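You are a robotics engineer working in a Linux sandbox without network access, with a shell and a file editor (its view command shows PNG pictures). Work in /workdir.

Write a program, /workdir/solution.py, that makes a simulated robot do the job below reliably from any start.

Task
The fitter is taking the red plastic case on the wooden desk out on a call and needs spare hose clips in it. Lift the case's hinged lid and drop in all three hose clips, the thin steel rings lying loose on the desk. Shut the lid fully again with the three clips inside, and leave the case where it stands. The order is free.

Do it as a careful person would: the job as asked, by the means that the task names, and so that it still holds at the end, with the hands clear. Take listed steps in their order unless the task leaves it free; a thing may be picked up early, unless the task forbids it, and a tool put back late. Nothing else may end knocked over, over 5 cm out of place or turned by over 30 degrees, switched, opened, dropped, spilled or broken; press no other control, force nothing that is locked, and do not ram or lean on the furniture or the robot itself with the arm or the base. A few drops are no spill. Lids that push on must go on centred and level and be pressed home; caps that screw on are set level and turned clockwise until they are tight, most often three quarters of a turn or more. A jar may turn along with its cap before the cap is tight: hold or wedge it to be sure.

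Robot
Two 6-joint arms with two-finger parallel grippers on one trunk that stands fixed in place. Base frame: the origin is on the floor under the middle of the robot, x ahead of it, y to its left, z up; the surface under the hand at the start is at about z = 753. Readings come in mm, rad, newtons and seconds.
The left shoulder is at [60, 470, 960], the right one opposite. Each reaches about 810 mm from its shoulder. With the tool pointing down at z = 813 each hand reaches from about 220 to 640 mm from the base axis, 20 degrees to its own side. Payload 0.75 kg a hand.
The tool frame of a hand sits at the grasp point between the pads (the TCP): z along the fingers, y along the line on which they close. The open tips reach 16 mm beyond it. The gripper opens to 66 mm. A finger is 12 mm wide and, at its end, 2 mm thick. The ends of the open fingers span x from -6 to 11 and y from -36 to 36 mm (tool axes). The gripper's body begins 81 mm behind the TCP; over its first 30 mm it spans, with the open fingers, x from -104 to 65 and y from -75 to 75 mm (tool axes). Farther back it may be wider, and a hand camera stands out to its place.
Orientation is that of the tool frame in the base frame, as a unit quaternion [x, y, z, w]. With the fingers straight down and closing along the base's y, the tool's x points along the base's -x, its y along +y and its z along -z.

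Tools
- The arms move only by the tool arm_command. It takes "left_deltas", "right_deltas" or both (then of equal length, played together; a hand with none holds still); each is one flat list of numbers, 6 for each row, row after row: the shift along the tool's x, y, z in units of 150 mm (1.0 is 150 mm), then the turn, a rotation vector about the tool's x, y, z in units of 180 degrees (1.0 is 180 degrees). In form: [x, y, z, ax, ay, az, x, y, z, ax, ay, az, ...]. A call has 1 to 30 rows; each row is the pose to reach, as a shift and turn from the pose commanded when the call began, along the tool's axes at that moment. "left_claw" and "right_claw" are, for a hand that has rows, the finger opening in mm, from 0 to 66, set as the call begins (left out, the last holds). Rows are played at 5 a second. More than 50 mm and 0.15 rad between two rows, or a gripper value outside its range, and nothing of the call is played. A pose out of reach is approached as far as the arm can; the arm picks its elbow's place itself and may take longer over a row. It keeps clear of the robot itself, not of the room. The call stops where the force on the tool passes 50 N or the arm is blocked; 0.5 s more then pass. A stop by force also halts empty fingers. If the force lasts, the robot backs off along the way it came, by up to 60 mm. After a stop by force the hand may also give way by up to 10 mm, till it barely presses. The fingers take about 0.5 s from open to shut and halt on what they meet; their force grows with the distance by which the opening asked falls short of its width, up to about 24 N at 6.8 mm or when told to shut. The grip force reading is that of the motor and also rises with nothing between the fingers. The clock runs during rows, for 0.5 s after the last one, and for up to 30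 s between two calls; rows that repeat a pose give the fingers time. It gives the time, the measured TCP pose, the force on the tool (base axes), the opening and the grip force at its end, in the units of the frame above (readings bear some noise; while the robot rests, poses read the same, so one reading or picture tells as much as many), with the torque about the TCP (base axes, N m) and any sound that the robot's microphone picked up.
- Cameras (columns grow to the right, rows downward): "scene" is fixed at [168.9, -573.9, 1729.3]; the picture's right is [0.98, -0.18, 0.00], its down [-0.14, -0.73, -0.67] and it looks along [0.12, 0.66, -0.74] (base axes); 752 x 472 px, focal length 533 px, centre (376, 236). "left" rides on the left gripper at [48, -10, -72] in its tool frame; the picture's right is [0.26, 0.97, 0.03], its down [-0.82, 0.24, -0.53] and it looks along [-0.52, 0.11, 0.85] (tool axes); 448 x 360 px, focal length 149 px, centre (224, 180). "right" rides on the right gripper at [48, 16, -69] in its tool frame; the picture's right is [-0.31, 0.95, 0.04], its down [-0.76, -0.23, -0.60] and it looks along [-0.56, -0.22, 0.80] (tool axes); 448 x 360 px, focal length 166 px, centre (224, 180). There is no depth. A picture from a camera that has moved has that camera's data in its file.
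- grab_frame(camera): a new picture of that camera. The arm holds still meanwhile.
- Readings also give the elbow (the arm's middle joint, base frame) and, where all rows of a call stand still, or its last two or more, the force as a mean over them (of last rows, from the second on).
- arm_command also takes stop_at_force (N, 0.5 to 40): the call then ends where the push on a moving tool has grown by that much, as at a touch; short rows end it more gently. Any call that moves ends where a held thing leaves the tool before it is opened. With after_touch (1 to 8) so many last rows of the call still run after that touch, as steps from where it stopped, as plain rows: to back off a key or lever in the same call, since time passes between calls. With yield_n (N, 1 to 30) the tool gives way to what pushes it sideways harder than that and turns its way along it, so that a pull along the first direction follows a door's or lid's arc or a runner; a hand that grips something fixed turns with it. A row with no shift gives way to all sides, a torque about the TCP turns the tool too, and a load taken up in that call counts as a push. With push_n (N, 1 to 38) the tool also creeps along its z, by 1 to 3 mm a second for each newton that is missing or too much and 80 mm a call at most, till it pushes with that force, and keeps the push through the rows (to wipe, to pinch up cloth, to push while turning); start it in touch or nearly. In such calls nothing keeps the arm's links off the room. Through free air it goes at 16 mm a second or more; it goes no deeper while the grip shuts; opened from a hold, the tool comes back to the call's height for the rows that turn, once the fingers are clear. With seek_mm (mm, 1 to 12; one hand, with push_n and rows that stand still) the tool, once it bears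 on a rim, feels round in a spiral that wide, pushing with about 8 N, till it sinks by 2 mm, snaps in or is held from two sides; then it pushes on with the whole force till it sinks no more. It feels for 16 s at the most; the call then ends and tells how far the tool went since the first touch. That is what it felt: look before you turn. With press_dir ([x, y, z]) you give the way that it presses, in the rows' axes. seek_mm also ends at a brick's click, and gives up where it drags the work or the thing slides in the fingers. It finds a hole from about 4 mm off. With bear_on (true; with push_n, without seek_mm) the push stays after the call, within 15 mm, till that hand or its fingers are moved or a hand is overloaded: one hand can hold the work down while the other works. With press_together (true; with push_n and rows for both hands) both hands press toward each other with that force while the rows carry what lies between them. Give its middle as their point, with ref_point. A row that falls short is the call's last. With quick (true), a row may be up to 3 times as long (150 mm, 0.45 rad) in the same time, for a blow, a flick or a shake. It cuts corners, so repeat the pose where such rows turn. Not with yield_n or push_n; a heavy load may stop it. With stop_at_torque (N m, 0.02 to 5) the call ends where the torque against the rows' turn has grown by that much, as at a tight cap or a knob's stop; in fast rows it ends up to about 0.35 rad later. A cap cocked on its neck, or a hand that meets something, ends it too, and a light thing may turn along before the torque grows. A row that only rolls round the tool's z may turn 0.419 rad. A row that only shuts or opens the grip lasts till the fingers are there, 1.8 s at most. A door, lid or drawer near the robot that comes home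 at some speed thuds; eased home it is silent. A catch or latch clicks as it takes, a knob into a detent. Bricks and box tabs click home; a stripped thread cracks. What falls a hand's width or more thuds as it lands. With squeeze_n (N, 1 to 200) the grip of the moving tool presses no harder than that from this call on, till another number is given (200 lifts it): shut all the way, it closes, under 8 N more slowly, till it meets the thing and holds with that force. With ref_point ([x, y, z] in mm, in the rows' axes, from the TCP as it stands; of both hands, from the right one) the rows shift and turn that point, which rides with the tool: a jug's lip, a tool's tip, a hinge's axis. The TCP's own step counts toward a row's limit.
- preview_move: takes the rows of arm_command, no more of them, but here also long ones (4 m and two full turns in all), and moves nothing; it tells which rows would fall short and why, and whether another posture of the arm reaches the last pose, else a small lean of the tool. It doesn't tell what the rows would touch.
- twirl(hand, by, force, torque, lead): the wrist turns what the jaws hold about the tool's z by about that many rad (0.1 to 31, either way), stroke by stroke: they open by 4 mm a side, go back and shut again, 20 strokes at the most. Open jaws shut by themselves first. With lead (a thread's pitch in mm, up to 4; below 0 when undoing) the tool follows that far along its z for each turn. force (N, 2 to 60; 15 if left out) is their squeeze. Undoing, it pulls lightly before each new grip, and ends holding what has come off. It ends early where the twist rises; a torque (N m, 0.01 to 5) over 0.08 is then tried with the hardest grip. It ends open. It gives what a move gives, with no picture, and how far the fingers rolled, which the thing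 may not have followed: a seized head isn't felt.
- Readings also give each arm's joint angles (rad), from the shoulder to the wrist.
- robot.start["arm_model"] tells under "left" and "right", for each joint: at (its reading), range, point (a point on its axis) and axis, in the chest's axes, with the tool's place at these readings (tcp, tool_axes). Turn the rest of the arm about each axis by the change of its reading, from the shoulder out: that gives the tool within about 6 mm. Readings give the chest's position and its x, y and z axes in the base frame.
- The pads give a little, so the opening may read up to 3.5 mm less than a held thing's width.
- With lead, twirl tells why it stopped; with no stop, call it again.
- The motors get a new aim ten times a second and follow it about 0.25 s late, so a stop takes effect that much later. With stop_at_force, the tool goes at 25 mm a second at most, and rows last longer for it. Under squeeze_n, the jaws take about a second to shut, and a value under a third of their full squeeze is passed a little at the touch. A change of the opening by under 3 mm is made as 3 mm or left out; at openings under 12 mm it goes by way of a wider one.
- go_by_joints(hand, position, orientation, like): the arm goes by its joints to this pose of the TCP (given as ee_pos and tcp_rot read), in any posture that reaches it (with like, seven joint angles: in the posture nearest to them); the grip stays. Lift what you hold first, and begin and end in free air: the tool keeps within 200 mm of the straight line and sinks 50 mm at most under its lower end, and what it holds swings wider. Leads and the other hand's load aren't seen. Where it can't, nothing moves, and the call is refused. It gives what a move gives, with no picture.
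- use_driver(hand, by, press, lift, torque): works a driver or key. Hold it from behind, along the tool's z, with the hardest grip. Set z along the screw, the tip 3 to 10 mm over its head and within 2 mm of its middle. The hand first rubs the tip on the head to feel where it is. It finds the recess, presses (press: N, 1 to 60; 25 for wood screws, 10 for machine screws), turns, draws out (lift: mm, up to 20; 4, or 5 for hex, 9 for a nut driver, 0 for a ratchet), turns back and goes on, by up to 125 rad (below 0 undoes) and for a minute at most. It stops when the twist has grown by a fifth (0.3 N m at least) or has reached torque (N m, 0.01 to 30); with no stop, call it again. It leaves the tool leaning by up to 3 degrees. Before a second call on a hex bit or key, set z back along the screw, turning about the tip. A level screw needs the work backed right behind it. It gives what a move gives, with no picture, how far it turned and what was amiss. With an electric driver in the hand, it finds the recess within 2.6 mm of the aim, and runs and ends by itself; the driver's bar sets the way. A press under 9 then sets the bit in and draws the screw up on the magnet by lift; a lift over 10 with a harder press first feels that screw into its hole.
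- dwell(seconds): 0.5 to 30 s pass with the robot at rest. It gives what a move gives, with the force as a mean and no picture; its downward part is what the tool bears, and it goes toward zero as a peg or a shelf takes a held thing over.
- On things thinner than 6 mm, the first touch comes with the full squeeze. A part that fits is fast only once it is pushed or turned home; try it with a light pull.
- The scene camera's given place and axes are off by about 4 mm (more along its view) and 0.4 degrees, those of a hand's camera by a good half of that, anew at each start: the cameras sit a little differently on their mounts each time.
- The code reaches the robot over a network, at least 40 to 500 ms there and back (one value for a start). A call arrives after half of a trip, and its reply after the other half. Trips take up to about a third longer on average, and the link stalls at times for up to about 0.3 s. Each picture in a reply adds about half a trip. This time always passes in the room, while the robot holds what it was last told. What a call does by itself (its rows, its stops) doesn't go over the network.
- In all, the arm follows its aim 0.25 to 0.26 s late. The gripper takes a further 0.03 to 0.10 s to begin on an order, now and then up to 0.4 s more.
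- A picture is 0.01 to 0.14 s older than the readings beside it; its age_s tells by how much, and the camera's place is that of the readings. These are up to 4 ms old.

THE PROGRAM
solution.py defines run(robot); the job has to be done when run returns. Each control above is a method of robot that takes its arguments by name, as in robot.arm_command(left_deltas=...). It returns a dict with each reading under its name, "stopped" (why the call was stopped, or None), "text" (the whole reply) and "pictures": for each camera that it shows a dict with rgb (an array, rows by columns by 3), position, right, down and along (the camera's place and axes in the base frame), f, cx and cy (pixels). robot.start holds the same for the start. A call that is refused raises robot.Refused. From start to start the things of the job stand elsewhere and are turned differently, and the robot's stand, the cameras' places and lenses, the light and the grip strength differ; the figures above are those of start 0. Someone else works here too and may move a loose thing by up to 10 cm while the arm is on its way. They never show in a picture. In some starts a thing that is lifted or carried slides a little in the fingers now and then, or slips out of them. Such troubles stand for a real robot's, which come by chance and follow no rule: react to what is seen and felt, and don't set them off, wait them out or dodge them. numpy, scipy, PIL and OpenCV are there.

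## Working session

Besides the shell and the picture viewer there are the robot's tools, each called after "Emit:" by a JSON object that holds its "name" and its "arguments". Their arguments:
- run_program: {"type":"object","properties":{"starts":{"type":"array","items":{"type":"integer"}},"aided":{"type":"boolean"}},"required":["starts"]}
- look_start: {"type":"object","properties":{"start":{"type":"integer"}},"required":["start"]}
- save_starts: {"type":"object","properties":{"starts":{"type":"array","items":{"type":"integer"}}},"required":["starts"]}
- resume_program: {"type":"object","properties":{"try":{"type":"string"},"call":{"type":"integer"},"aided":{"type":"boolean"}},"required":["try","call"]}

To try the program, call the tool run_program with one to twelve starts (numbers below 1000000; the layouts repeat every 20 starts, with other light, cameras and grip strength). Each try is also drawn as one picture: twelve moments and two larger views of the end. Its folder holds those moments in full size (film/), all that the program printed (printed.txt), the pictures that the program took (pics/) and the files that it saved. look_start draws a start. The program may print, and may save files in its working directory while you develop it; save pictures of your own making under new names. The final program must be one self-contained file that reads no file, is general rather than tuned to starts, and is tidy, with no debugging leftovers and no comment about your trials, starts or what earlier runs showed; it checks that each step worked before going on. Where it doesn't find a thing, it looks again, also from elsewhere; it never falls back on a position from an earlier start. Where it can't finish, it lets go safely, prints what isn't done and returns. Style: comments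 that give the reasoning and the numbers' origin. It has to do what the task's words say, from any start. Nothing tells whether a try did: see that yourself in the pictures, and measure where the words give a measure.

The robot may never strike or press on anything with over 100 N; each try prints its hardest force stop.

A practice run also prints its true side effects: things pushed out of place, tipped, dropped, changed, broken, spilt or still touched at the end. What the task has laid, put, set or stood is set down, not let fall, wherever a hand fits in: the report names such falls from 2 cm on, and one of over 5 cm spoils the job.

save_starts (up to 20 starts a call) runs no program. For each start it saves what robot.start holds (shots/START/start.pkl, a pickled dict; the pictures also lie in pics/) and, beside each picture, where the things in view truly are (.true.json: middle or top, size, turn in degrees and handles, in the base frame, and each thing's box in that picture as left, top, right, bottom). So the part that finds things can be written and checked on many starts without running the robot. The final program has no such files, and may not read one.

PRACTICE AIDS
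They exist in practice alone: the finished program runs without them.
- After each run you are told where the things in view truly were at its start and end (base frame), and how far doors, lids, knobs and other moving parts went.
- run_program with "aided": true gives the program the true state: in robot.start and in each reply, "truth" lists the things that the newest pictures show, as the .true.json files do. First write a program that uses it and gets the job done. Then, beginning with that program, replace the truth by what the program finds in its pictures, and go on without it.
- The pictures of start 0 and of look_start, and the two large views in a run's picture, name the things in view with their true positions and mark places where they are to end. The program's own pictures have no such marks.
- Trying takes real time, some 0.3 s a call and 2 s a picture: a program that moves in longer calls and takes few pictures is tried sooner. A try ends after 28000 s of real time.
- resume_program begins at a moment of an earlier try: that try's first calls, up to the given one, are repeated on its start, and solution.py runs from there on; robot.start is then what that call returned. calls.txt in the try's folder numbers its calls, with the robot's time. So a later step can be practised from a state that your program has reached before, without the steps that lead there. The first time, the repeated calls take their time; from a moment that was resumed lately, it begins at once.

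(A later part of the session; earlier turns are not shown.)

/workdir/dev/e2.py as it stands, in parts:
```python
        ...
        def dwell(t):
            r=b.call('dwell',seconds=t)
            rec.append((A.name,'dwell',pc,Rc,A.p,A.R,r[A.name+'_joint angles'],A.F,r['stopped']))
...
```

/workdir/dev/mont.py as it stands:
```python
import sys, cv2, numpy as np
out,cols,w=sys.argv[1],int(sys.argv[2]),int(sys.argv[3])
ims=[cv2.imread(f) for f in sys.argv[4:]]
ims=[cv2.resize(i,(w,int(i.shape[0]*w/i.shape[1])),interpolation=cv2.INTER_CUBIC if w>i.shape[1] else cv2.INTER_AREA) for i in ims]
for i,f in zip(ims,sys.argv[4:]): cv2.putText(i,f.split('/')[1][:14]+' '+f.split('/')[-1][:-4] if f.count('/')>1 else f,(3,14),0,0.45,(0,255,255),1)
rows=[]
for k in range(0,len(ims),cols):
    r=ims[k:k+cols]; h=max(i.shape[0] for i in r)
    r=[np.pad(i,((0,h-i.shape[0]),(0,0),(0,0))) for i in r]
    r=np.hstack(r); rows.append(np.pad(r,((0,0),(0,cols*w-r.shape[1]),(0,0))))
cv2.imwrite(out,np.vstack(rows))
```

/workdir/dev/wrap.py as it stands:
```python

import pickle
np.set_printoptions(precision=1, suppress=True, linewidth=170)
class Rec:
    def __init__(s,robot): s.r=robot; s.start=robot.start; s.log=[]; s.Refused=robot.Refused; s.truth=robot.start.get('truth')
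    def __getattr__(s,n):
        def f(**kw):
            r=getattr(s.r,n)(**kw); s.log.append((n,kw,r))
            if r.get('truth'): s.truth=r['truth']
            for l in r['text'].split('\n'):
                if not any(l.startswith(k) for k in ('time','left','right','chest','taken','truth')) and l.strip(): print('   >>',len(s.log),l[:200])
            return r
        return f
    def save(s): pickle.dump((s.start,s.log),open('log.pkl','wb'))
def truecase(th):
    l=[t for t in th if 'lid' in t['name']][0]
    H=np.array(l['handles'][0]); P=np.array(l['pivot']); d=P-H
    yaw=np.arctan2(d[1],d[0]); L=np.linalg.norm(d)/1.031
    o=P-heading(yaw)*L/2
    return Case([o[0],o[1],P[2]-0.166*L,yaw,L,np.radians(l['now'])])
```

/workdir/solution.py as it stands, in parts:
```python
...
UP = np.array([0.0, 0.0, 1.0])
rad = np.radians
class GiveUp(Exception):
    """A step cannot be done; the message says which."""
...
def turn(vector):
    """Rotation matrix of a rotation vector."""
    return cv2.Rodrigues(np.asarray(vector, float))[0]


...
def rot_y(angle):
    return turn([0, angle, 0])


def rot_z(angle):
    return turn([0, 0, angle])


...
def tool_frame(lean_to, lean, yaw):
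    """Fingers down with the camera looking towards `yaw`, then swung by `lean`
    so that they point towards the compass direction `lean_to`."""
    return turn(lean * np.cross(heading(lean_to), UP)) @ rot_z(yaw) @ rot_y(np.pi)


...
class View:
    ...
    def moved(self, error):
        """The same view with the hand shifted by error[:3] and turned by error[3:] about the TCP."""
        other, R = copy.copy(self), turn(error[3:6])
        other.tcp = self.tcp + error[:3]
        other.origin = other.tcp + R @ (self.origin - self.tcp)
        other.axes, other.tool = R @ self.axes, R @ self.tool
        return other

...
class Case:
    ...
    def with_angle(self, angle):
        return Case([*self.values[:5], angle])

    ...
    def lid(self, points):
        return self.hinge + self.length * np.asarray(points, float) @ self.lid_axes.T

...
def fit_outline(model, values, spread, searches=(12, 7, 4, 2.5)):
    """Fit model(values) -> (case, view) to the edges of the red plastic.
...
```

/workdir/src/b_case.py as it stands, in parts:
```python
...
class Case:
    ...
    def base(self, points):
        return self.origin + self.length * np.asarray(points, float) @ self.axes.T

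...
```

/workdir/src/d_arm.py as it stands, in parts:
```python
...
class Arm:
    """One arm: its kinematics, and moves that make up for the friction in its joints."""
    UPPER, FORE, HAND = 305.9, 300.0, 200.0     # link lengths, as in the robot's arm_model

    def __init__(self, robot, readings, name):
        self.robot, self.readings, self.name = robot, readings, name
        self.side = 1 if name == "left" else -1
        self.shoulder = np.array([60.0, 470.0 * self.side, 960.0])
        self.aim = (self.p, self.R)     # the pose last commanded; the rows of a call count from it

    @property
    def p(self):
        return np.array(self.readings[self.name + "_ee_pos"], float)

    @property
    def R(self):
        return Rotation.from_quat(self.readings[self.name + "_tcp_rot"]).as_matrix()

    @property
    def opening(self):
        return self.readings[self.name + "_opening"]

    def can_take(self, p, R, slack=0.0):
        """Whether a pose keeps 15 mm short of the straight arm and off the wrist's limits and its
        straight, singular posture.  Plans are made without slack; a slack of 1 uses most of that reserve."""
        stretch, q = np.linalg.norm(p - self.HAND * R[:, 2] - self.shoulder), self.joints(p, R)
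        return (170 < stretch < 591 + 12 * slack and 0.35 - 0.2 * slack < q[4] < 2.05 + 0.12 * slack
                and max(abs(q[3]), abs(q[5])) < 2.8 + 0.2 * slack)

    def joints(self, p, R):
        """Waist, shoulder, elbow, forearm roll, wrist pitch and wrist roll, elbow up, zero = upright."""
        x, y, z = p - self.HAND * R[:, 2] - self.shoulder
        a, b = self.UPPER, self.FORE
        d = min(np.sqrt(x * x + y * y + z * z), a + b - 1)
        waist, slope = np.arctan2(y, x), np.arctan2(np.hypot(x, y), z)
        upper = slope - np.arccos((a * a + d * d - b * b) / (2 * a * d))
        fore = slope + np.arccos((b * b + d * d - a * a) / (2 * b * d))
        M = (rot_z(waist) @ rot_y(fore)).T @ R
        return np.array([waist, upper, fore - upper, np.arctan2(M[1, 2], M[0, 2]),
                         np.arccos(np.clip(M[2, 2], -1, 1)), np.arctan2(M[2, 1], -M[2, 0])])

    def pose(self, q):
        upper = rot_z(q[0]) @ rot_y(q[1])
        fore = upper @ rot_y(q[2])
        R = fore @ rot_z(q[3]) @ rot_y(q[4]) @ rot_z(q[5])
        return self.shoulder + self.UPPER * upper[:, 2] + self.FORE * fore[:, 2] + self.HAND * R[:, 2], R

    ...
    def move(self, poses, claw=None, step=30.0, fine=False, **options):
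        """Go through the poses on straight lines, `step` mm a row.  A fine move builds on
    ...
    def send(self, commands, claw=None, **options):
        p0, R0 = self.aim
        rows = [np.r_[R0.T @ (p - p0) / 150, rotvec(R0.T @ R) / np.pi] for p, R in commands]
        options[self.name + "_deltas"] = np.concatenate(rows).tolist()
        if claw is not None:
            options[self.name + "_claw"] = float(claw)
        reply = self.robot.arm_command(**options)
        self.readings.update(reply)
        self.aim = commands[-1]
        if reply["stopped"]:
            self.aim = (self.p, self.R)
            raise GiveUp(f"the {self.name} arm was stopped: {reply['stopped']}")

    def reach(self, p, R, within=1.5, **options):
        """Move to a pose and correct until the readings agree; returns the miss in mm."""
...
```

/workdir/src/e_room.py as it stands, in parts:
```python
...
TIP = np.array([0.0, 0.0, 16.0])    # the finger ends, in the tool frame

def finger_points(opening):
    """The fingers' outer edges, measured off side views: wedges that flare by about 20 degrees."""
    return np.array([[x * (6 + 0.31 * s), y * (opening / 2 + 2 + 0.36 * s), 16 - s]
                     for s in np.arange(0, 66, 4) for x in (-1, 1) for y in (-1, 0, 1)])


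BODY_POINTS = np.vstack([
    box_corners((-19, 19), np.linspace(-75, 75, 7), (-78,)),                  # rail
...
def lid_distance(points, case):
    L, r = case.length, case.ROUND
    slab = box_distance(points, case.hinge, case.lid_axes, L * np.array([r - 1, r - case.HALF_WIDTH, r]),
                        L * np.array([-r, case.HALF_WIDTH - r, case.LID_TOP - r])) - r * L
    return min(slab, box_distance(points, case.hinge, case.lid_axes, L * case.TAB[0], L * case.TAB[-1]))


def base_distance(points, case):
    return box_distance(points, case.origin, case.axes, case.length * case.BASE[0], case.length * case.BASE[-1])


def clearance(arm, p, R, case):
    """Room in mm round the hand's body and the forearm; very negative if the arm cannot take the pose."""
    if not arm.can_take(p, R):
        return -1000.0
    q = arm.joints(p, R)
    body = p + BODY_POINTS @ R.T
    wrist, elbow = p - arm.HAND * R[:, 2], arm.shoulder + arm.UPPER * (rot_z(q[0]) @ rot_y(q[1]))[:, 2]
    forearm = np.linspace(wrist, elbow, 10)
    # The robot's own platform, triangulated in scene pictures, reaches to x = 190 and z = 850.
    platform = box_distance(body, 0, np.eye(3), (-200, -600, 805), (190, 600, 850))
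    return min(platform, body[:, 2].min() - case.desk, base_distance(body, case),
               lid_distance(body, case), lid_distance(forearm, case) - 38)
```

```bash
cd /workdir && python3 - <<'E'
import re
s=open('src/d_arm.py').read()
a=s.index('    def can_take'); b=s.index('    def pose(self, q)')
s=s[:a]+'''    @property
    def bend(self):
        """Which way the wrist is bent: 1 is down, for work from above; -1 is up, for a level hand."""
        return 1 if self.readings[self.name + "_joint angles"][5] > 0 else -1

    def can_take(self, p, R, bend=None, slack=0.0):
        """Whether a pose keeps 15 mm short of the straight arm, and off the joints' limits and the
        straight, singular wrist.  Plans are made without slack; a slack of 1 uses most of that reserve."""
        stretch, q = np.linalg.norm(p - self.HAND * R[:, 2] - self.shoulder), self.joints(p, R, bend)
        return (170 < stretch < 591 + 12 * slack and abs(q[4]) > 0.35 - 0.2 * slack
                and -1.68 - 0.12 * slack < q[4] < 2.05 + 0.12 * slack
                and max(abs(q[3]), abs(q[5])) < 2.8 + 0.2 * slack)

    def joints(self, p, R, bend=None):
        """Waist, shoulder, elbow, forearm roll, wrist pitch and wrist roll, elbow up, zero = upright."""
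        x, y, z = p - self.HAND * R[:, 2] - self.shoulder
        a, b, k = self.UPPER, self.FORE, bend or self.bend
        d = min(np.sqrt(x * x + y * y + z * z), a + b - 1)
        waist, slope = np.arctan2(y, x), np.arctan2(np.hypot(x, y), z)
        upper = slope - np.arccos((a * a + d * d - b * b) / (2 * a * d))
        fore = slope + np.arccos((b * b + d * d - a * a) / (2 * b * d))
        M = (rot_z(waist) @ rot_y(fore)).T @ R
        return np.array([waist, upper, fore - upper, np.arctan2(k * M[1, 2], k * M[0, 2]),
                         k * np.arccos(np.clip(M[2, 2], -1, 1)), np.arctan2(k * M[2, 1], -k * M[2, 0])])

'''+s[b:]
s=s.replace('''        if reply["stopped"]:
            self.aim = (self.p, self.R)
            raise GiveUp(f"the {self.name} arm was stopped: {reply['stopped']}")
''','''        if reply["stopped"] or "out of reach" in reply["text"]:
            self.aim = (self.p, self.R)
            raise GiveUp(f"the {self.name} arm was held up")
        return reply["text"]

    def jump(self, p, R, bend):
        """Swing through free air by the joints; this can also change the bend of the wrist."""
        q, flip = self.joints(p, R, bend), -self.side
        offset = np.arctan2(60, 300)    # the elbow sits 60 mm beside the upper arm's own axis
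        like = [flip * q[0], q[1] - offset, 0, q[2] + offset, flip * q[3], q[4], flip * q[5]]
        reply = self.robot.go_by_joints(hand=self.name, position=list(map(float, p)), like=list(map(float, like)),
                                        orientation=Rotation.from_matrix(R).as_quat().tolist())
        self.readings.update(reply)
        self.aim = (self.p, self.R) if reply["stopped"] else (np.array(p, float), R)
''')
open('src/d_arm.py','w').write(s)
s=open('src/e_room.py').read()
s=s.replace('def clearance(arm, p, R, case):','def clearance(arm, p, R, case, bend=None):').replace('arm.can_take(p, R):','arm.can_take(p, R, bend):').replace('q = arm.joints(p, R)','q = arm.joints(p, R, bend)')
a=s.index('def finger_points'); b=s.index('BODY_POINTS')
s=s[:a]+'''def finger_points(opening, sides=(-1, 1)):
    """The fingers' edges, measured off side views: wedges that flare by about 20 degrees."""
    return np.array([[x * (6 + 0.31 * s), y * (opening / 2 + outer * (2 + 0.36 * s)), 16 - s]
                     for s in np.arange(0, 66, 4) for x in (-1, 1) for y in sides for outer in (0, 1)])


'''+s[b:]
open('src/e_room.py','w').write(s)
E
cat > dev/e8.py <<'E'
def fork_pose(case,side,grip,spot,gap=0.0,depth=16.0):
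    psi,tau=grip; h=-side*psi
    R=case.lid_axes@tool_frame(h,tau,h+side*np.pi/2)
    return case.lid(spot)-gap*case.lid_axes[:,2]-R@np.array([0,side*33,16-depth]),R
def room(A,case,pose):
    p,R=pose
    return min(clearance(A,p,R,case,-1),base_distance(p+finger_points(66)@R.T,case)+6,lid_distance(p+finger_points(66,[-A.side])@R.T,case)+4)
def tabspot(case,side,inward=0): return [case.TAB_FRONT+(4+inward)/case.length,side*case.TAB_HALF,case.TAB_UNDER]
def run(robot):
    rb=Rec(robot); rd=dict(robot.start); rb.grab_frame(camera='scene'); case=truecase(rb.truth); c0=case
    arms=[Arm(rb,rd,n) for n in ('left','right')]
    def true(tag,cam='scene'):
        if cam: rb.grab_frame(camera=cam)
        c=truecase(rb.truth); b=[t for t in rb.truth if t['name']=='red tool case' and 'tilt' in t]
        print('  TRUE',tag,(c.values-c0.values*[1,1,1,1,1,0])[[0,1,3,5]]*[1,1,57.3,57.3],b and b[0]['tilt']); return c
    try:
        out=[]
        for A in arms:
            for psi in range(50,81,5):
                for tau in range(60,86,5):
                    g=(rad(psi),rad(tau))
                    m=min(room(A,k,fork_pose(k,A.side,g,tabspot(k,A.side),gap)) for k,gap in [(case,10)]+[(case.with_angle(rad(a)),0) for a in (20,40,55)])
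                    out.append((min(m,12)+.1*tau+0.01*A.side*case.lid([-1,0,0])[1],m,psi,tau,A))
        _,m,psi,tau,A=max(out,key=lambda o:o[0]); g=(rad(psi),rad(tau)); n=A.name; sg=A.side; print('FORK',n,psi,tau,'%.0f'%m)
        for B in arms: B.jump(np.array([300,470*B.side,1158.]),rot_y(np.pi),1)
        print('jump',A.p,rd['time'])
        err=np.zeros(6)
        def look():
            nonlocal case,err
            v=A.look()
            x,sh=fit_outline(lambda e:(case.with_angle(e[6]),v.moved(e)),[*err,case.angle],[10,10,10,.07,.07,.07,.03],(25,14,7,4,2.5))
            err=x[:6]; print('   fit',err[:3],np.degrees(x[3:]),'share %.2f'%sh); rb.log.append(('fit',dict(case=case.values,x=x,hand=(v.tcp,v.tool,v.opening)),{}))
        def cmd(pose): return pose[0]-err[:3],turn(-err[3:])@pose[1]
        p,R=fork_pose(case,sg,g,tabspot(case,sg),10)
        A.jump(p-R[:,2]*90+UP*200,R,-1); print('jump',A.p-A.aim[0],A.joints(A.p,A.R),rd['time'])
        A.move([(p-R[:,2]*90+UP*60,R)],claw=66); look()
        A.reach(*cmd((p-R[:,2]*40,R)),within=3); look()
        print('in',A.reach(*cmd((p,R)),step=10,within=2),A.aim[0]-A.p); e0=err.copy(); look(); err=e0
        a0=case.angle
        def arc(a,b,n): return [cmd(fork_pose(case.with_angle(t),sg,g,tabspot(case,sg,8*min(1,(t-a0)/.3)))) for t in np.linspace(a,b,n)]
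        P=arc(a0,a0+rad(8),5); A.move(P,step=8); print('8',A.p-P[-1][0],rd[n+'_wrist_force']); true('8')
        P=arc(a0+rad(8),rad(55),12)[1:]; A.move(P,step=15); print('55',A.p-P[-1][0],rd[n+'_wrist_force']); true('55')
        case=case.with_angle(rad(55)); look(); err=e0
        p,R=P[-1]; q=p-case.lid_axes[:,2]*10
        A.move([(q,R),(q-R[:,2]*110,R)],step=15); rb.dwell(seconds=5); case=true('left')
        look()
        out=[]
        spot=[-.86,sg*case.HALF_WIDTH,0]
        for psi in range(50,101,10):
            for tau in (80,85,90):
                g=(rad(psi),rad(tau))
                m=min(room(A,k,fork_pose(k,sg,g,spot,gap,28)) for k,gap in [(case,13)]+[(case.with_angle(rad(a)),0) for a in (40,20,4.5)])
                out.append((min(m,12)+.1*tau+.02*psi,m,psi,tau))
        _,m,psi,tau=max(out); g=(rad(psi),rad(tau)); print('SIDE',psi,tau,'%.0f'%m)
        p,R=fork_pose(case,sg,g,spot,13,28)
        A.move([(A.p+sg*case.axes[:,1]*60,A.R),cmd((p-R[:,2]*100,R))]); look()
        A.reach(*cmd((p-R[:,2]*55,R)),within=3); look()
        A.reach(*cmd((p,R)),step=12,within=3); true('forked')
        P=[cmd(fork_pose(case.with_angle(t),sg,g,spot,13*(t-rad(4.5))/(case.angle-rad(4.5)),28)) for t in np.linspace(case.angle,rad(4.5),14)[1:]]
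        A.move(P,step=15); print('down',A.p-P[-1][0],rd[n+'_wrist_force']); true('down')
        p,R=P[-1]; A.move([(p-R[:,2]*55,R),(p-R[:,2]*70+UP*200,R)],step=20); case=true('out'); 
        top=case.with_angle(0).lid([-.9,0,case.LID_TOP]); h=np.arctan2(*(top-A.shoulder)[1::-1])
        for lean in (0,10,20,30):
            R=tool_frame(h,rad(lean),h); p=top-R@TIP
            if A.can_take(p+UP*120,R,1): break
        A.jump(p+UP*150,R,1); A.move([(p+UP*40,R)],claw=0)
        for d in (10,20,30):
            k=len(rb.log); A.move([(p-UP*d,R)],step=6,fine=d>10); print('press',d,A.p-p,rd[n+'_wrist_force'],rd['time']); true('press')
            if any('click' in l[2].get('text','') for l in rb.log[k:]): break
        A.move([(p+UP*100,R)]); true('end')
    finally: rb.save()
E
cat > dev/mk.sh <<'E'
cd /workdir; cat src/*.py dev/wrap.py dev/$1.py > solution.py
E
sh dev/mk.sh e8
```

```text
(no output)
```

Emit:
{"name": "run_program", "arguments": {"starts": [6,1], "aided": true}}

```text
start 6: the program crashed; ended at 26 s after 18 calls; force stops 0; side effects: tool case lid is still touched; picture: runs/011_start6/film.png
truly, at the start (base frame, mm): tool case lid middle [466.0, 40.0, 829.0], turned to -0.0 degrees (shut 0.0, open 60.0); hose clip middle [383.0, -311.0, 755.0], turned 157.0 degrees; hose clip middle [320.0, 237.0, 755.0], turned 25.0 degrees; hose clip middle [517.0, -170.0, 755.0], turned 106.0 degrees
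truly, at the end (base frame, mm): tool case lid middle [473.0, 42.0, 841.0], turned to 0.2 degrees (shut 0.0, open 60.0); hose clip middle [383.0, -311.0, 755.0], turned 157.0 degrees; hose clip middle [320.0, 237.0, 755.0], turned 25.0 degrees; hose clip middle [517.0, -170.0, 755.0], turned 106.0 degrees; threading die middle [359.0, 36.0, 780.0], turned -90.0 degrees; threading die middle [360.0, -33.0, 780.0], turned -90.0 degrees; threading die middle [353.0, 105.0, 780.0], turned -92.0 degrees; red tool case middle [470.0, 42.0, 790.0], turned -88.0 degrees
truly, parts that move: tool case lid turns from 0 (shut) to 60 (open) degrees: -0 at the start, -0 to 0.2 on the way, 0.2 at the end
FORK right 80 80 7
jump [ 300.8 -470.1 1157. ] 3.0
jump [ 2.7 -0.9 -1.2] [ 0.8  0.1  2.1 -1.  -0.7  2.3] 7.0
   fit [-6.8 -2.   6.9] [ 0.7 -0.5  0.4  0.3] share 0.96
   fit [-8.9 -3.3  1.6] [ 0.7 -4.1  0.7 -0.4] share 0.83
in 5.535358478006612 [10.9  9.3 37.6]
   fit [-10.9  -8.1   4. ] [-0.  -4.1  1.  -0.4] share 0.85
8 [ -3.6  -5.8 -28. ] [-1.6, -1.0, -22.2]
  TRUE 8 [ 4.8  1.5 -0.1  0.2] 4
Traceback (most recent call last):
  File "solution.py", line 506, in run
    P=arc(a0+rad(8),rad(55),12)[1:]; A.move(P,step=15); print('55',A.p-P[-1][0],rd[n+'_wrist_force']); true('55')
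                                     ~~~~~~^^^^^^^^^^^
  File "solution.py", line 332, in move
    raise GiveUp(f"the {self.name} arm cannot follow its path")
<run_path>.GiveUp: the right arm cannot follow its path

start 1: the program crashed; ended at 20 s after 17 calls; force stops 0; side effects: tool case lid is still touched; picture: runs/011_start1/film.png
truly, at the start (base frame, mm): tool case lid middle [557.0, -49.0, 827.0], turned to -0.0 degrees (shut 0.0, open 60.0); hose clip middle [356.0, -373.0, 752.0], turned -177.0 degrees; hose clip middle [426.0, 232.0, 752.0], turned -13.0 degrees; hose clip middle [519.0, -263.0, 752.0], turned -112.0 degrees
truly, at the end (base frame, mm): tool case lid middle [559.0, -51.0, 843.0], turned to 4.9 degrees (shut 0.0, open 60.0); hose clip middle [356.0, -373.0, 752.0], turned -177.0 degrees; hose clip middle [426.0, 232.0, 752.0], turned -13.0 degrees; hose clip middle [519.0, -263.0, 752.0], turned -112.0 degrees; threading die middle [446.0, -44.0, 759.0], turned -96.0 degrees; threading die middle [439.0, -114.0, 759.0], turned -96.0 degrees; threading die middle [448.0, 25.0, 759.0], turned -98.0 degrees; red tool case middle [557.0, -51.0, 776.0], turned -94.0 degrees; threading die middle [563.0, 21.0, 759.0], turned -97.0 degrees
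truly, parts that move: tool case lid turns from 0 (shut) to 60 (open) degrees: -0 at the start, -0 to 4.9 on the way, 4.9 at the end
FORK right 70 85 13
jump [ 300.9 -469.5 1156.6] 2.1
jump [ 1.5 -0.5 -0.5] [ 0.7  0.   2.3 -0.7 -0.8  2. ] 6.0
   fit [-5.2 -2.4  0.9] [0.  3.4 0.7 0.1] share 0.97
   fit [-5.6 -1.9 -2.3] [-0.3  1.3  1.5 -0.3] share 0.81
in 1.7148132749350946 [ 4.3  4.2 21.4]
   fit [-7.2 -3.  -7. ] [ 0.7 -1.5  2.2 -0.9] share 0.87
8 [ -5.   -2.2 -18.4] [-8.0, -3.9, -15.9]
  TRUE 8 [-0.6 -1.4  0.5  4.9] 0
Traceback (most recent call last):
  File "solution.py", line 506, in run
    P=arc(a0+rad(8),rad(55),12)[1:]; A.move(P,step=15); print('55',A.p-P[-1][0],rd[n+'_wrist_force']); true('55')
                                     ~~~~~~^^^^^^^^^^^
  File "solution.py", line 332, in move
    raise GiveUp(f"the {self.name} arm cannot follow its path")
<run_path>.GiveUp: the right arm cannot follow its path
```

View /workdir/runs/011_start6/film.png

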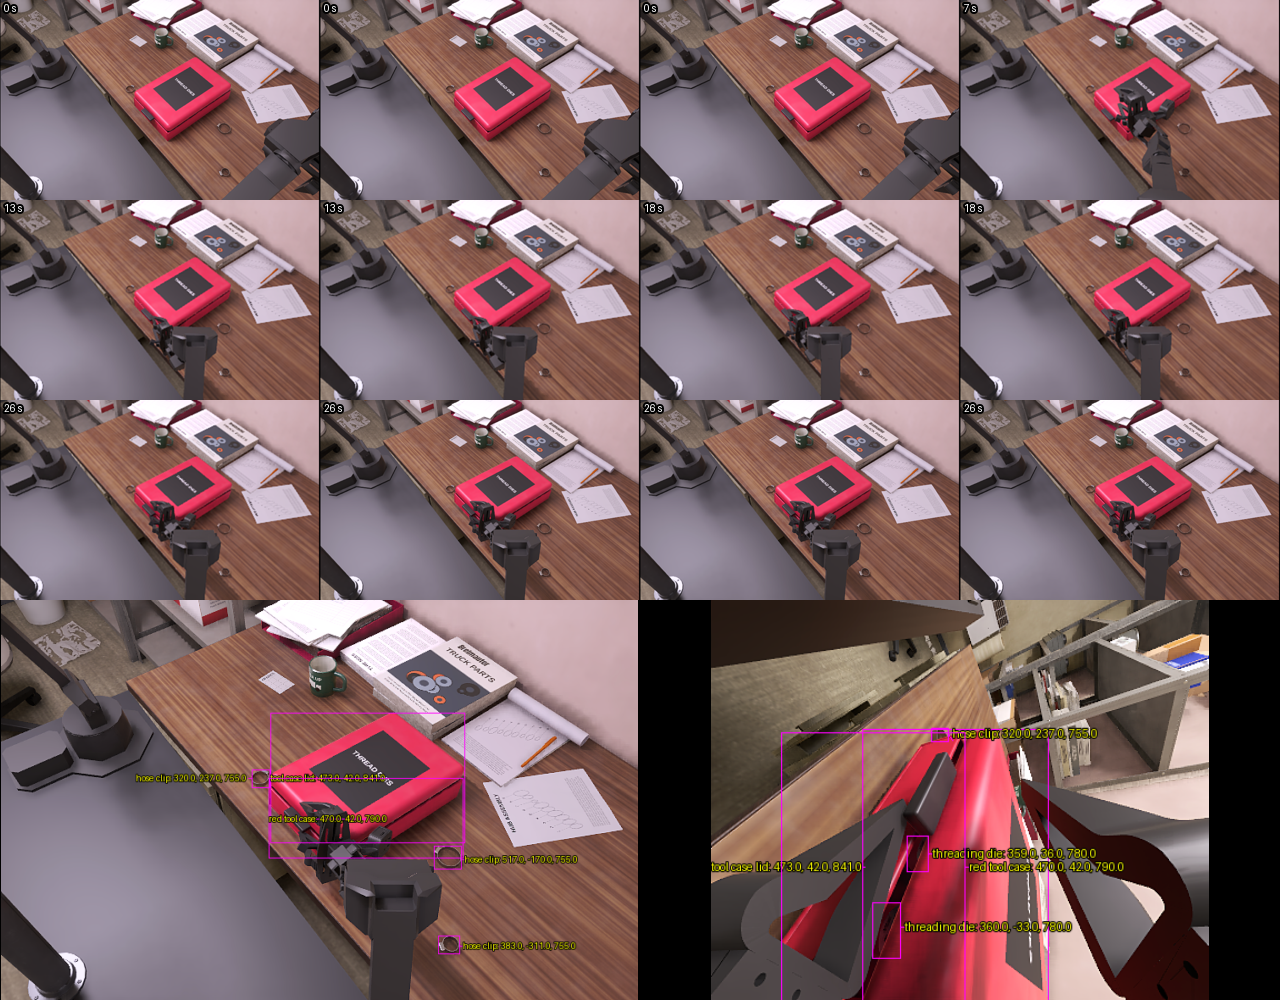

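```bash
cd /workdir && cat runs/009_start6/printed.txt | head -40; ls runs/011_start6/pics; python3 dev/mont.py dev/m.png 3 600 runs/011_start6/pics/*right.png runs/011_start1/pics/*right.png
```

```text
STROKE left 14 psi 0 tau 90 clear -18
        true [0. 0. 0. 0. 0. 0.] 0
  hand err [ -3.9 -13.3  -2.6] [-1.4 -0.5 -0. ] share 0.91
in err [-107.8  354.   593.5] lead [ 488.  -108.1 -630.4] F [0.2, 0.9, -9.1]
 lift err [ 61.4 339.6 804.1] lead [ -556.1     3.1 -1207.6] F [-6.0, 3.7, -17.0]
        true [0. 0. 0. 0. 0. 0.] []
 lift err [116.  286.8 604.6] lead [-704.1  199.7 -486.3] F [-5.0, 6.7, -4.3]
        true [0. 0. 0. 0. 0. 0.] []
 lift err [-323.4  311.2  757.4] lead [ 283.3 -219.8 -819. ] F [9.3, 6.2, -14.4]
        true [0. 0. 0. 0. 0. 0.] []
 lift err [-307.1  255.5  738.9] lead [ 268.2  -87.4 -832.3] F [5.8, 4.8, -7.2]
        true [0. 0. 0. 0. 0. 0.] []
 lift err [-199.1  195.3  447.3] lead [ 494.7  154.6 -423.5] F [-2.6, 1.3, 4.8]
        true [0. 0. 0. 0. 0. 0.] []
 lift err [-203.2  125.   456.5] lead [ 144.7  288.5 -947. ] F [5.6, 10.0, -6.6]
        true [0. 0. 0. 0. 0. 0.] []
end err [-199.1  129.1  430.9] lead [  57.4  316.6 -987.6] F [-7.3, -10.4, 5.1]
        true [0. 0. 0. 0. 0. 0.] []
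        true [0. 0. 0. 0. 0. 0.] []
STROKE left 35 psi 0 tau 30 clear -7
        true [0. 0. 0. 0. 0. 0.] []
  hand err [ -3.9 -13.4  -2.4] [-1.5 -1.2 -0.4] share 0.00
in err [-95.9 285.  387.8] lead [ 329.1  138.2 -717.6] F [-3.8, 3.8, -6.6]
end err [-169.3  290.6  192. ] lead [ 170.4 -288.8 -169.9] F [-2.2, -4.8, -6.8]
        true [0. 0. 0. 0. 0. 0.] []
        true [0. 0. 0. 0. 0. 0.] []
STROKE left 55 psi 0 tau 30 clear -7
        true [0. 0. 0. 0. 0. 0.] []
  hand err [ -3.9 -13.4  -2.4] [-1.5 -1.2 -0.4] share 0.00
in err [-91.5 153.2 368. ] lead [ 361.4  195.5 -720.4] F [3.6, 11.3, -1.5]
end err [-797.7   30.3 -161.3] lead [799.2 -29.5 160.6] F [39.0, 14.2, 9.7]
        true [0. 0. 0. 0. 0. 0.] []
        true [0. 0. 0. 0. 0. 0.] []
STROKE left 25 psi 0 tau 50 clear 14
        true [0. 0. 0. 0. 0. 0.] []
  hand err [ -3.9 -13.4  -2.4] [-1.5 -1.2 -0.4] share 0.00
in err [-417.9  127.7  100.9] lead [-263.4  715.8  -88.6] F [5.3, 3.0, -2.5]
end err [-329.    10.3  216. ] lead [ 330.2   -7.6 -195.2] F [1.0, -1.7, -7.4]
        true [0. 0. 0. 0. 0. 0.] []
        true [0. 0. 0. 0. 0. 0.] []
000_left.json
000_left.png
000_right.json
000_right.png
000_scene.json
000_scene.png
001_scene.json
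001_scene.png
007_right.json
007_right.png
013_right.json
013_right.png
019_right.json
019_right.png
022_scene.json
022_scene.png
```

View /workdir/dev/m.png

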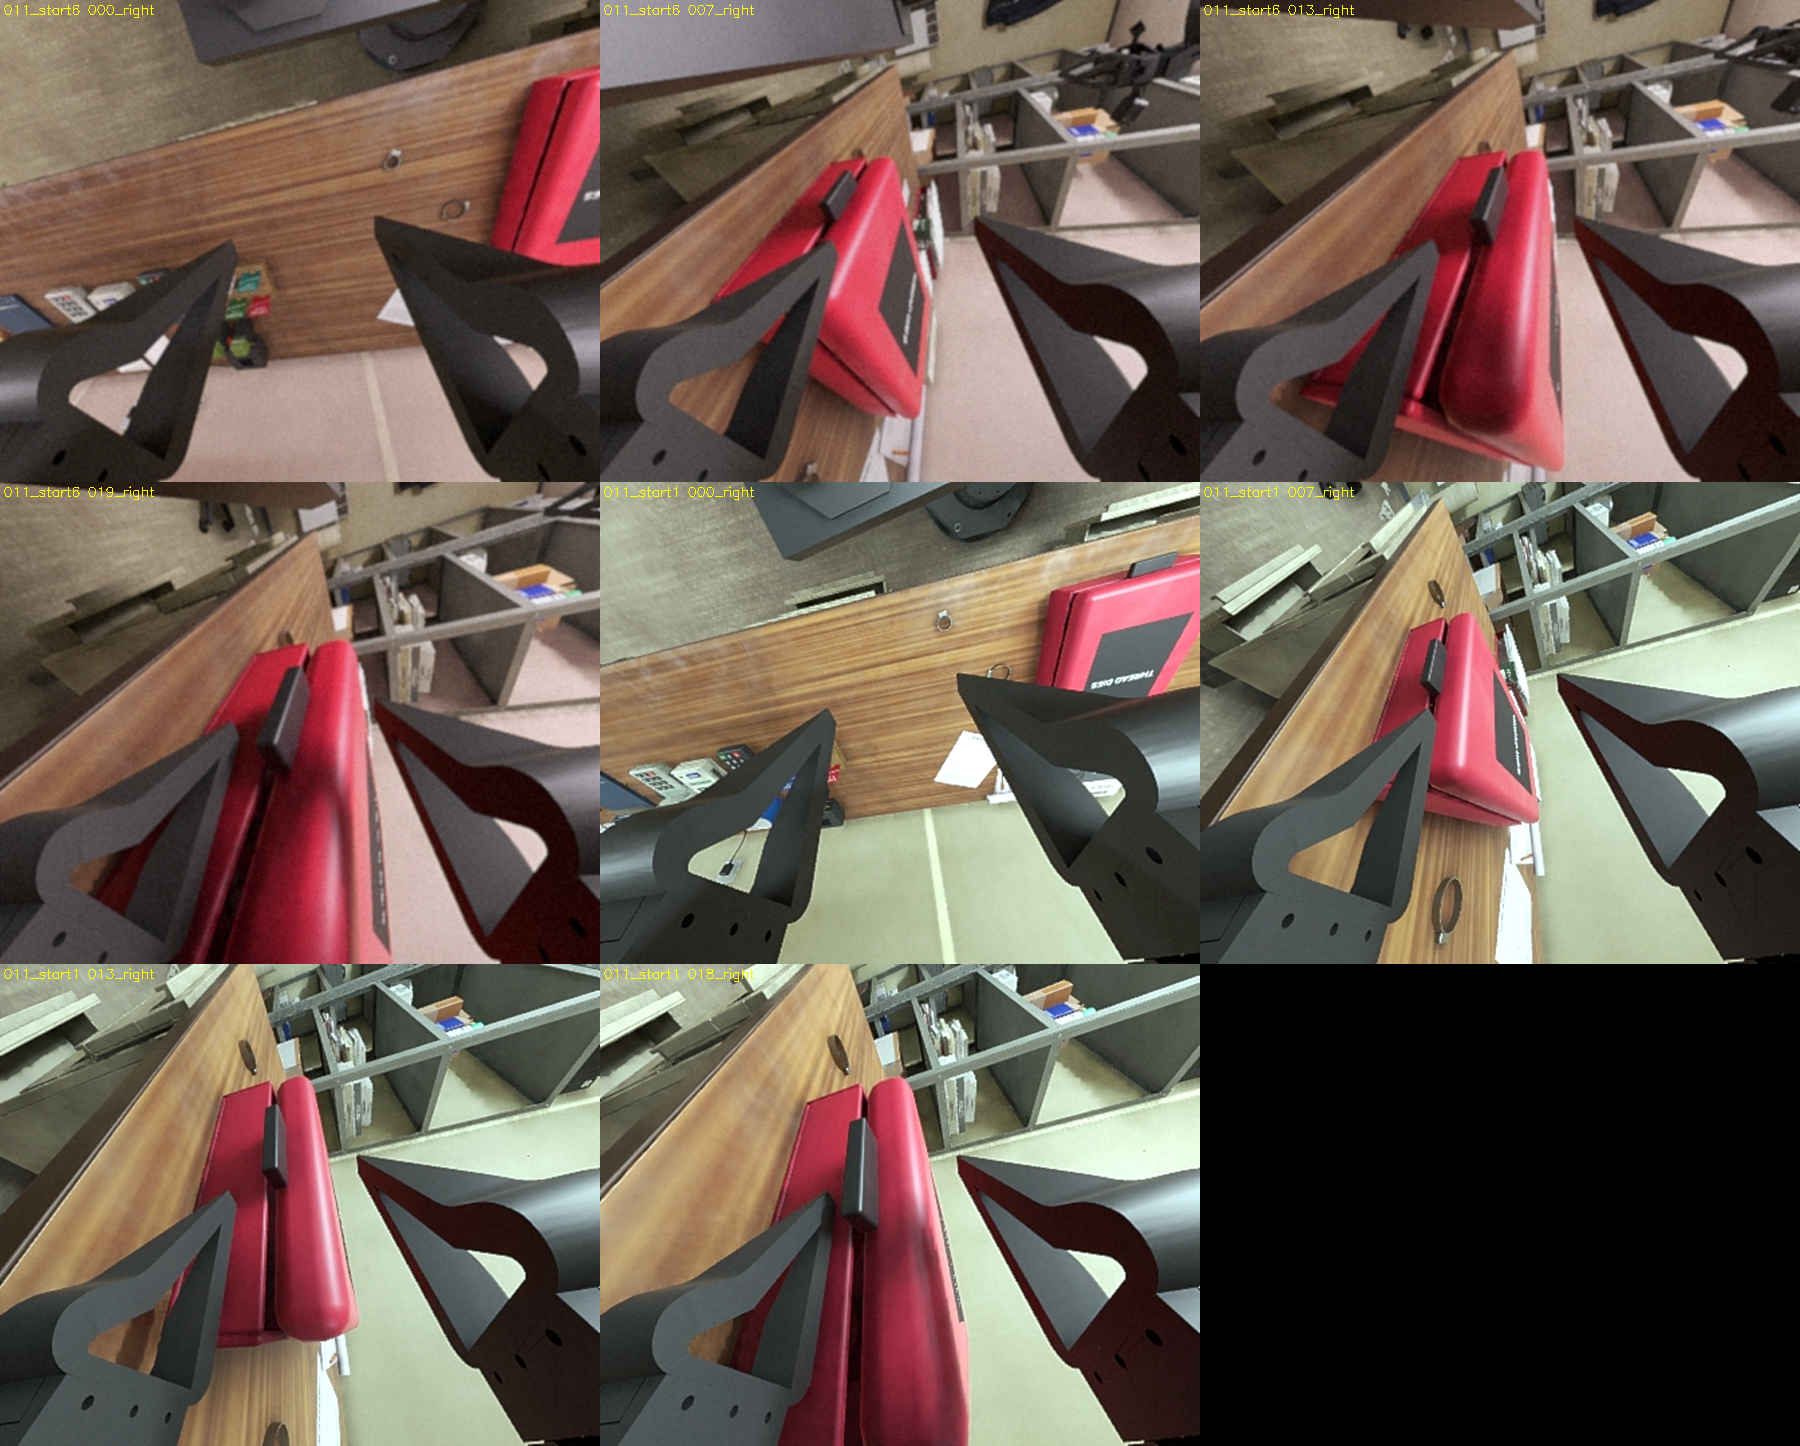

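```bash
cd /workdir && python3 - <<'E'
import cv2,numpy as np
a=cv2.imread('runs/011_start1/pics/018_right.png')[100:360,130:300]
b=cv2.imread('runs/011_start1/pics/013_right.png')[70:330,130:300]
c=cv2.imread('runs/011_start6/pics/013_right.png')[100:360,120:290]
d=cv2.imread('runs/011_start1/pics/007_right.png')[60:320,130:300]
im=np.hstack([a,b,c,d]).astype(float); im=255*(im/255)**.7
cv2.imwrite('dev/m.png',cv2.resize(im,None,fx=2.8,fy=2.8,interpolation=cv2.INTER_CUBIC))
E
ls runs/00[3-5]*/pics | head -80
```

```text
runs/003_start1/pics:
000_left.json
000_left.png
000_right.json
000_right.png
000_scene.json
000_scene.png
003_left.json
003_left.png
004_scene.json
004_scene.png
007_left.json
007_left.png
008_scene.json
008_scene.png

runs/004_start1/pics:
000_left.json
000_left.png
000_right.json
000_right.png
000_scene.json
000_scene.png

runs/004_start6/pics:
000_left.json
000_left.png
000_right.json
000_right.png
000_scene.json
000_scene.png

runs/005_start1/pics:
000_left.json
000_left.png
000_right.json
000_right.png
000_scene.json
000_scene.png
006_left.json
006_left.png
012_left.json
012_left.png
015_left.json
015_left.png
026_left.json
026_left.png
028_left.json
028_left.png
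033_left.json
033_left.png
040_left.json
040_left.png
041_scene.json
041_scene.png
043_left.json
043_left.png
045_left.json
045_left.png
046_scene.json
046_scene.png[ WARN:0@0.045] global loadsave.cpp:1063 imwrite_ Unsupported depth image for selected encoder is fallbacked to CV_8U.
```

View /workdir/dev/m.png

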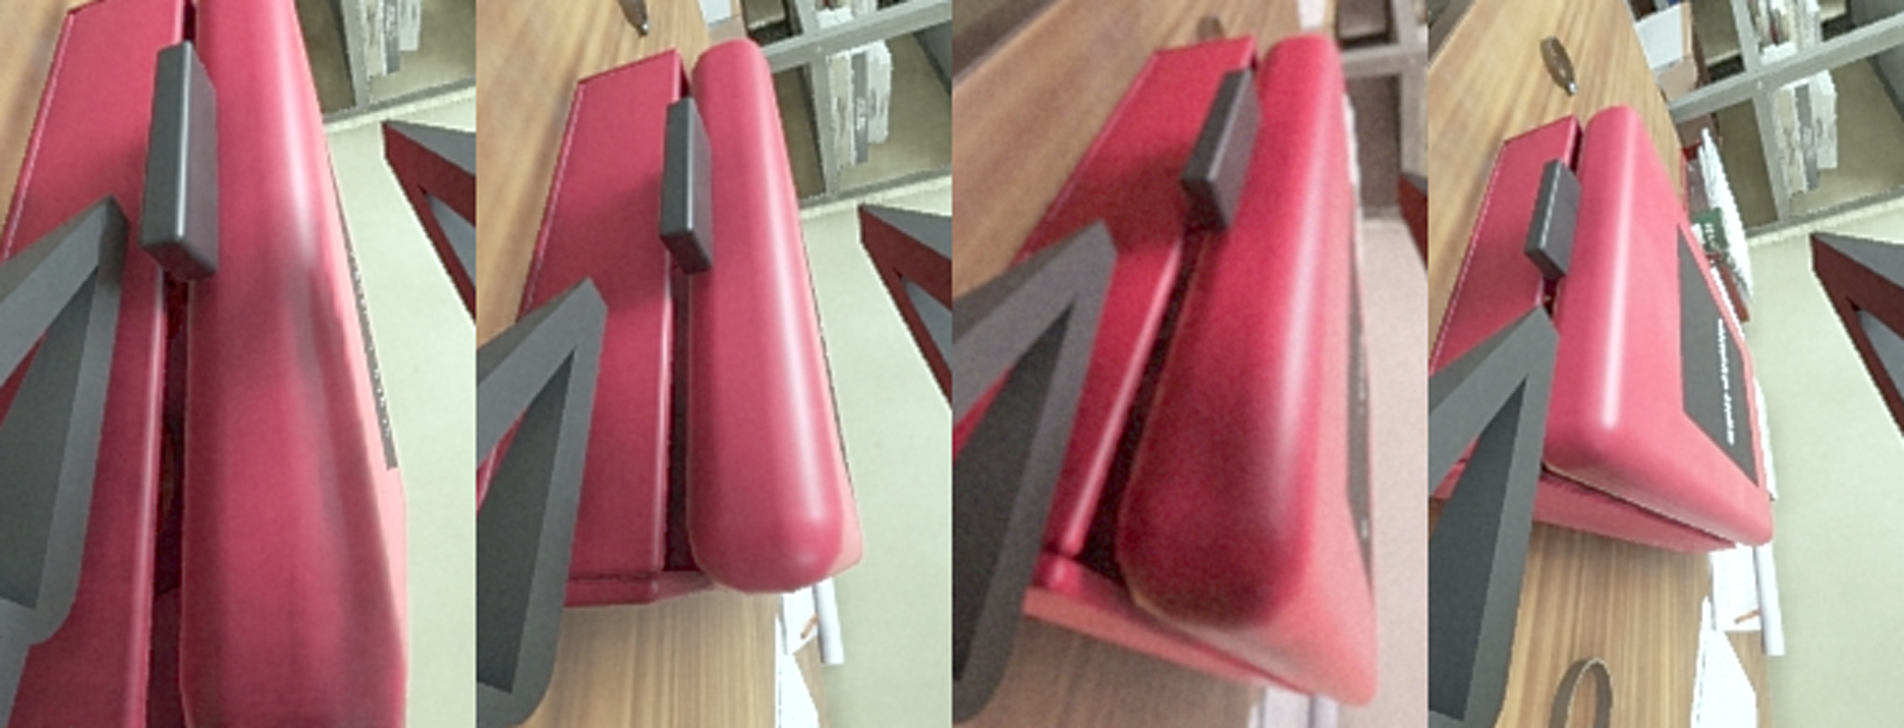

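```bash
cd /workdir && cat > dev/e9.py <<'E'
def fork_pose(case,side,grip,spot,gap=0.0,depth=16.0):
    psi,tau=grip; h=-side*psi
    R=case.lid_axes@tool_frame(h,tau,h+side*np.pi/2)
    return case.lid(spot)-gap*case.lid_axes[:,2]-R@np.array([0,side*33,16-depth]),R
def run(robot):
    rb=Rec(robot); rd=dict(robot.start); case=truecase(rb.truth); c0=case
    A=Arm(rb,rd,'right'); sg=A.side; n=A.name
    def true(tag,cam='scene'):
        if cam: rb.grab_frame(camera=cam)
        c=truecase(rb.truth); b=[t for t in rb.truth if t['name']=='red tool case' and 'tilt' in t]
        print('  TRUE',tag,(c.values-c0.values*[1,1,1,1,1,0])[[0,1,3,5]]*[1,1,57.3,57.3],b and b[0]['tilt']); return c
    try:
        err=np.zeros(6)
        def look():
            nonlocal case,err
            v=A.look(); case=true('',None)
            x,sh=fit_outline(lambda e:(case,v.moved(e)),err,[10,10,10,.07,.07,.07],(25,14,7,4,2.5))
            err=x[:6]; w=v.moved(err); tip=(w.tcp+w.tool@np.array([0,sg*34,16])-case.base([-.5,sg*case.HALF_WIDTH,case.RIM]))@case.axes
            print('   fit',err[:3],np.degrees(x[3:]),'share %.2f'%sh,'tip',tip,'F',rd[n+'_wrist_force'],'lead',A.aim[0]-A.p,'p',A.p)
        def cmd(pose): return pose[0]-err[:3],turn(-err[3:])@pose[1]
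        g=(rad(80),rad(72))
        p,R=fork_pose(case,sg,g,[-.88,sg*case.HALF_WIDTH,0],0,0); inw=-sg*case.axes[:,1]
        A.jump(p-inw*90+UP*200,R,-1)
        A.move([(p-inw*80+UP*60,R)],claw=66); look()
        A.reach(*cmd((p-inw*30+UP*10,R)),within=3); look()
        A.reach(*cmd((p-inw*8+UP*4,R)),step=10,within=1); look(); e0=err.copy()
        for d in (0,4,8):
            err=e0; A.reach(*cmd((p+inw*d+UP*4,R)),step=5,within=1); look()
        for z in (6,12,18):
            err=e0; A.move([cmd((p+inw*8-UP*z,R))],step=5,fine=True); look()
    finally: rb.save()
E
sh dev/mk.sh e9
```

```text
(no output)
```

Emit:
{"name": "run_program", "arguments": {"starts": [6], "aided": true}}

```text
start 6: the program ran to its end; ended at 43 s after 33 calls; force stops 0; side effects: tool case lid is still touched; picture: runs/012_start6/film.png
truly, at the start (base frame, mm): tool case lid middle [466.0, 40.0, 829.0], turned to -0.0 degrees (shut 0.0, open 60.0); hose clip middle [383.0, -311.0, 755.0], turned 157.0 degrees; hose clip middle [320.0, 237.0, 755.0], turned 25.0 degrees; hose clip middle [517.0, -170.0, 755.0], turned 106.0 degrees
truly, at the end (base frame, mm): tool case lid middle [464.0, 46.0, 829.0], turned to -0.0 degrees (shut 0.0, open 60.0); hose clip middle [383.0, -311.0, 755.0], turned 157.0 degrees; hose clip middle [320.0, 237.0, 755.0], turned 25.0 degrees; hose clip middle [517.0, -170.0, 755.0], turned 106.0 degrees; threading die middle [354.0, -27.0, 761.0], turned -92.0 degrees; threading die middle [466.0, -23.0, 761.0], turned -87.0 degrees; red tool case middle [465.0, 46.0, 778.0], turned -89.0 degrees; threading die middle [351.0, 111.0, 761.0], turned -93.0 degrees
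truly, parts that move: tool case lid turns from 0 (shut) to 60 (open) degrees: -0 at the start, -0 to 0.1 on the way, -0 at the end
  TRUE  [0. 0. 0. 0.] 0
   fit [-7.4 -1.1  2.9] [ 1.  -0.6  0.7] share 0.97 tip [ 31.9 -82.6  57.9] F [3.7, 0.2, 6.6] lead [-1.   2.1  1.4] p [ 334.4 -168.6  899.5]
  TRUE  [0. 0. 0. 0.] 0
   fit [-6.3  0.2  3.9] [ 0.5 -0.6  0.5] share 0.94 tip [ 43.4 -30.5  11.2] F [-2.1, -1.4, -10.6] lead [ 7.3  3.3 18. ] p [ 342.5 -116.4  851.9]
  TRUE  [0. 0. 0. 0.] 0
   fit [-6.   0.   3.9] [ 0.5 -0.6  0.6] share 0.96 tip [42.8 -8.6  4.6] F [-0.6, -2.3, -8.9] lead [ 5.2  4.9 19.1] p [340.7 -94.8 845.2]
  TRUE  [0. 0. 0. 0.] 0
   fit [-6.1  0.   3.7] [ 0.5 -0.6  0.6] share 0.94 tip [43.3 -1.5  3.5] F [-2.9, -1.9, -9.5] lead [ 7.5  3.8 21.7] p [341.  -87.6 844.3]
  TRUE  [-1.   1.9 -0.6  0. ] 0
   fit [-6.5 -0.2  3.6] [ 0.6 -0.6  0.6] share 0.92 tip [43.9 -1.2  6.7] F [8.8, 3.7, -11.4] lead [ 1.8  3.6 20.3] p [339.4 -83.9 847.6]
  TRUE  [-2.   5.4 -1.4  0. ] 0
   fit [-6.2  0.2  3.9] [ 0.4 -0.5  0.6] share 0.92 tip [49.8 -0.9  7.5] F [-1.7, -1.7, -10.2] lead [ 6.2  3.8 21.1] p [342.5 -78.5 848.1]
  TRUE  [-2.   5.4 -1.4  0. ] 0
   fit [-6.3  0.6  4.2] [ 0.2 -0.6  0.6] share 0.96 tip [46.9 -1.4 -9.5] F [-7.4, -6.8, 8.9] lead [0.8 3.3 4.8] p [340.1 -79.1 830.8]
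  TRUE  [-2.   5.4 -1.4  0. ] 0
   fit [-6.5  0.5  4. ] [ 0.1 -0.7  0.5] share 0.95 tip [ 45.7  -0.7 -16. ] F [-8.9, -7.0, 9.3] lead [1.9 2.8 5.8] p [338.9 -78.3 824.6]
  TRUE  [-2.   5.4 -1.4  0. ] 0
   fit [-5.8  0.6  4.4] [-0.2 -0.5  0.6] share 0.98 tip [ 47.4  -1.9 -21.1] F [-7.9, -4.9, 8.5] lead [4.1 1.8 5.5] p [340.  -79.6 819. ]
```

```bash
cd /workdir && sed -i 's/max(abs(q\[3\]), abs(q\[5\])) < 2.8 + 0.2 \* slack/max(abs(q[3]), abs(q[5])) < 2.9 + 0.12 * slack/' src/d_arm.py && cat > dev/e8.py <<'E'
def fork_pose(case,side,grip,spot,gap=0.0,depth=16.0):
    psi,tau=grip; h=-side*psi
    R=case.lid_axes@tool_frame(h,tau,h+side*np.pi/2)
    return case.lid(spot)-gap*case.lid_axes[:,2]-R@np.array([0,side*33,16-depth]),R
def room(A,case,pose):
    p,R=pose
    return min(clearance(A,p,R,case,1),base_distance(p+finger_points(66)@R.T,case)+6,lid_distance(p+finger_points(66,[-A.side])@R.T,case)+4)
def tabspot(case,side,inward=0): return [case.TAB_FRONT+(4+inward)/case.length,side*case.TAB_HALF,case.TAB_UNDER]
def run(robot):
    rb=Rec(robot); rd=dict(robot.start); case=truecase(rb.truth); c0=case
    arms=[Arm(rb,rd,n) for n in ('left','right')]
    def true(tag,cam='scene'):
        if cam: rb.grab_frame(camera=cam)
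        c=truecase(rb.truth); b=[t for t in rb.truth if t['name']=='red tool case' and 'tilt' in t]
        print('  TRUE',tag,(c.values-c0.values*[1,1,1,1,1,0])[[0,1,3,5]]*[1,1,57.3,57.3],b and b[0]['tilt']); return c
    try:
        out=[]
        for A in arms:
            for psi in range(50,81,5):
                for tau in range(60,86,5):
                    g=(rad(psi),rad(tau))
                    m=min(room(A,k,fork_pose(k,A.side,g,tabspot(k,A.side),gap)) for k,gap in [(case,10)]+[(case.with_angle(rad(a)),0) for a in (15,)])
                    out.append((min(m,12)+.1*tau+0.01*A.side*case.lid([-1,0,0])[1],m,psi,tau,A))
        _,m,psi,tau,A=max(out,key=lambda o:o[0]); g=(rad(psi),rad(tau)); n=A.name; sg=A.side; print('FORK',n,psi,tau,'%.0f'%m)
        for B in arms:
            if abs(B.p[1])<400: B.jump(np.array([300,470*B.side,1158.]),rot_y(np.pi),1)
        err=np.zeros(6)
        def look():
            nonlocal case,err
            v=A.look()
            x,sh=fit_outline(lambda e:(case.with_angle(e[6]),v.moved(e)),[*err,case.angle],[10,10,10,.07,.07,.07,.03],(25,14,7,4,2.5))
            err=x[:6]; print('   fit',err[:3],np.degrees(x[3:]),'share %.2f'%sh); rb.log.append(('fit',dict(case=case.values,x=x,hand=(v.tcp,v.tool,v.opening)),{}))
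        def cmd(pose): return pose[0]-err[:3],turn(-err[3:])@pose[1]
        p,R=fork_pose(case,sg,g,tabspot(case,sg),10)
        A.jump(p-R[:,2]*90+UP*200,R,1)
        A.move([(p-R[:,2]*90+UP*60,R)],claw=66); look()
        A.reach(*cmd((p-R[:,2]*40,R)),within=3); look()
        print('in %.1f'%A.reach(*cmd((p,R)),step=10,within=3),A.aim[0]-A.p,A.joints(A.p,A.R)[3:])
        a0=case.angle; F=[]
        for t in range(0,10):
            pose=cmd(fork_pose(case.with_angle(a0+rad(t)),sg,g,tabspot(case,sg)))
            if t==0: A.move([pose],step=8); base=A.aim; p0=pose[0]
            else: A.send([(base[0]+pose[0]-p0,turn(rad(t)*case.axes[:,1])@base[1])]*2)
            F.append((round(A.p[2]-p0[2]),round(-rd[n+'_wrist_force'][2])))
        print(F); true('end',n)
    finally: rb.save()
E
sh dev/mk.sh e8
```

```text
(no output)
```

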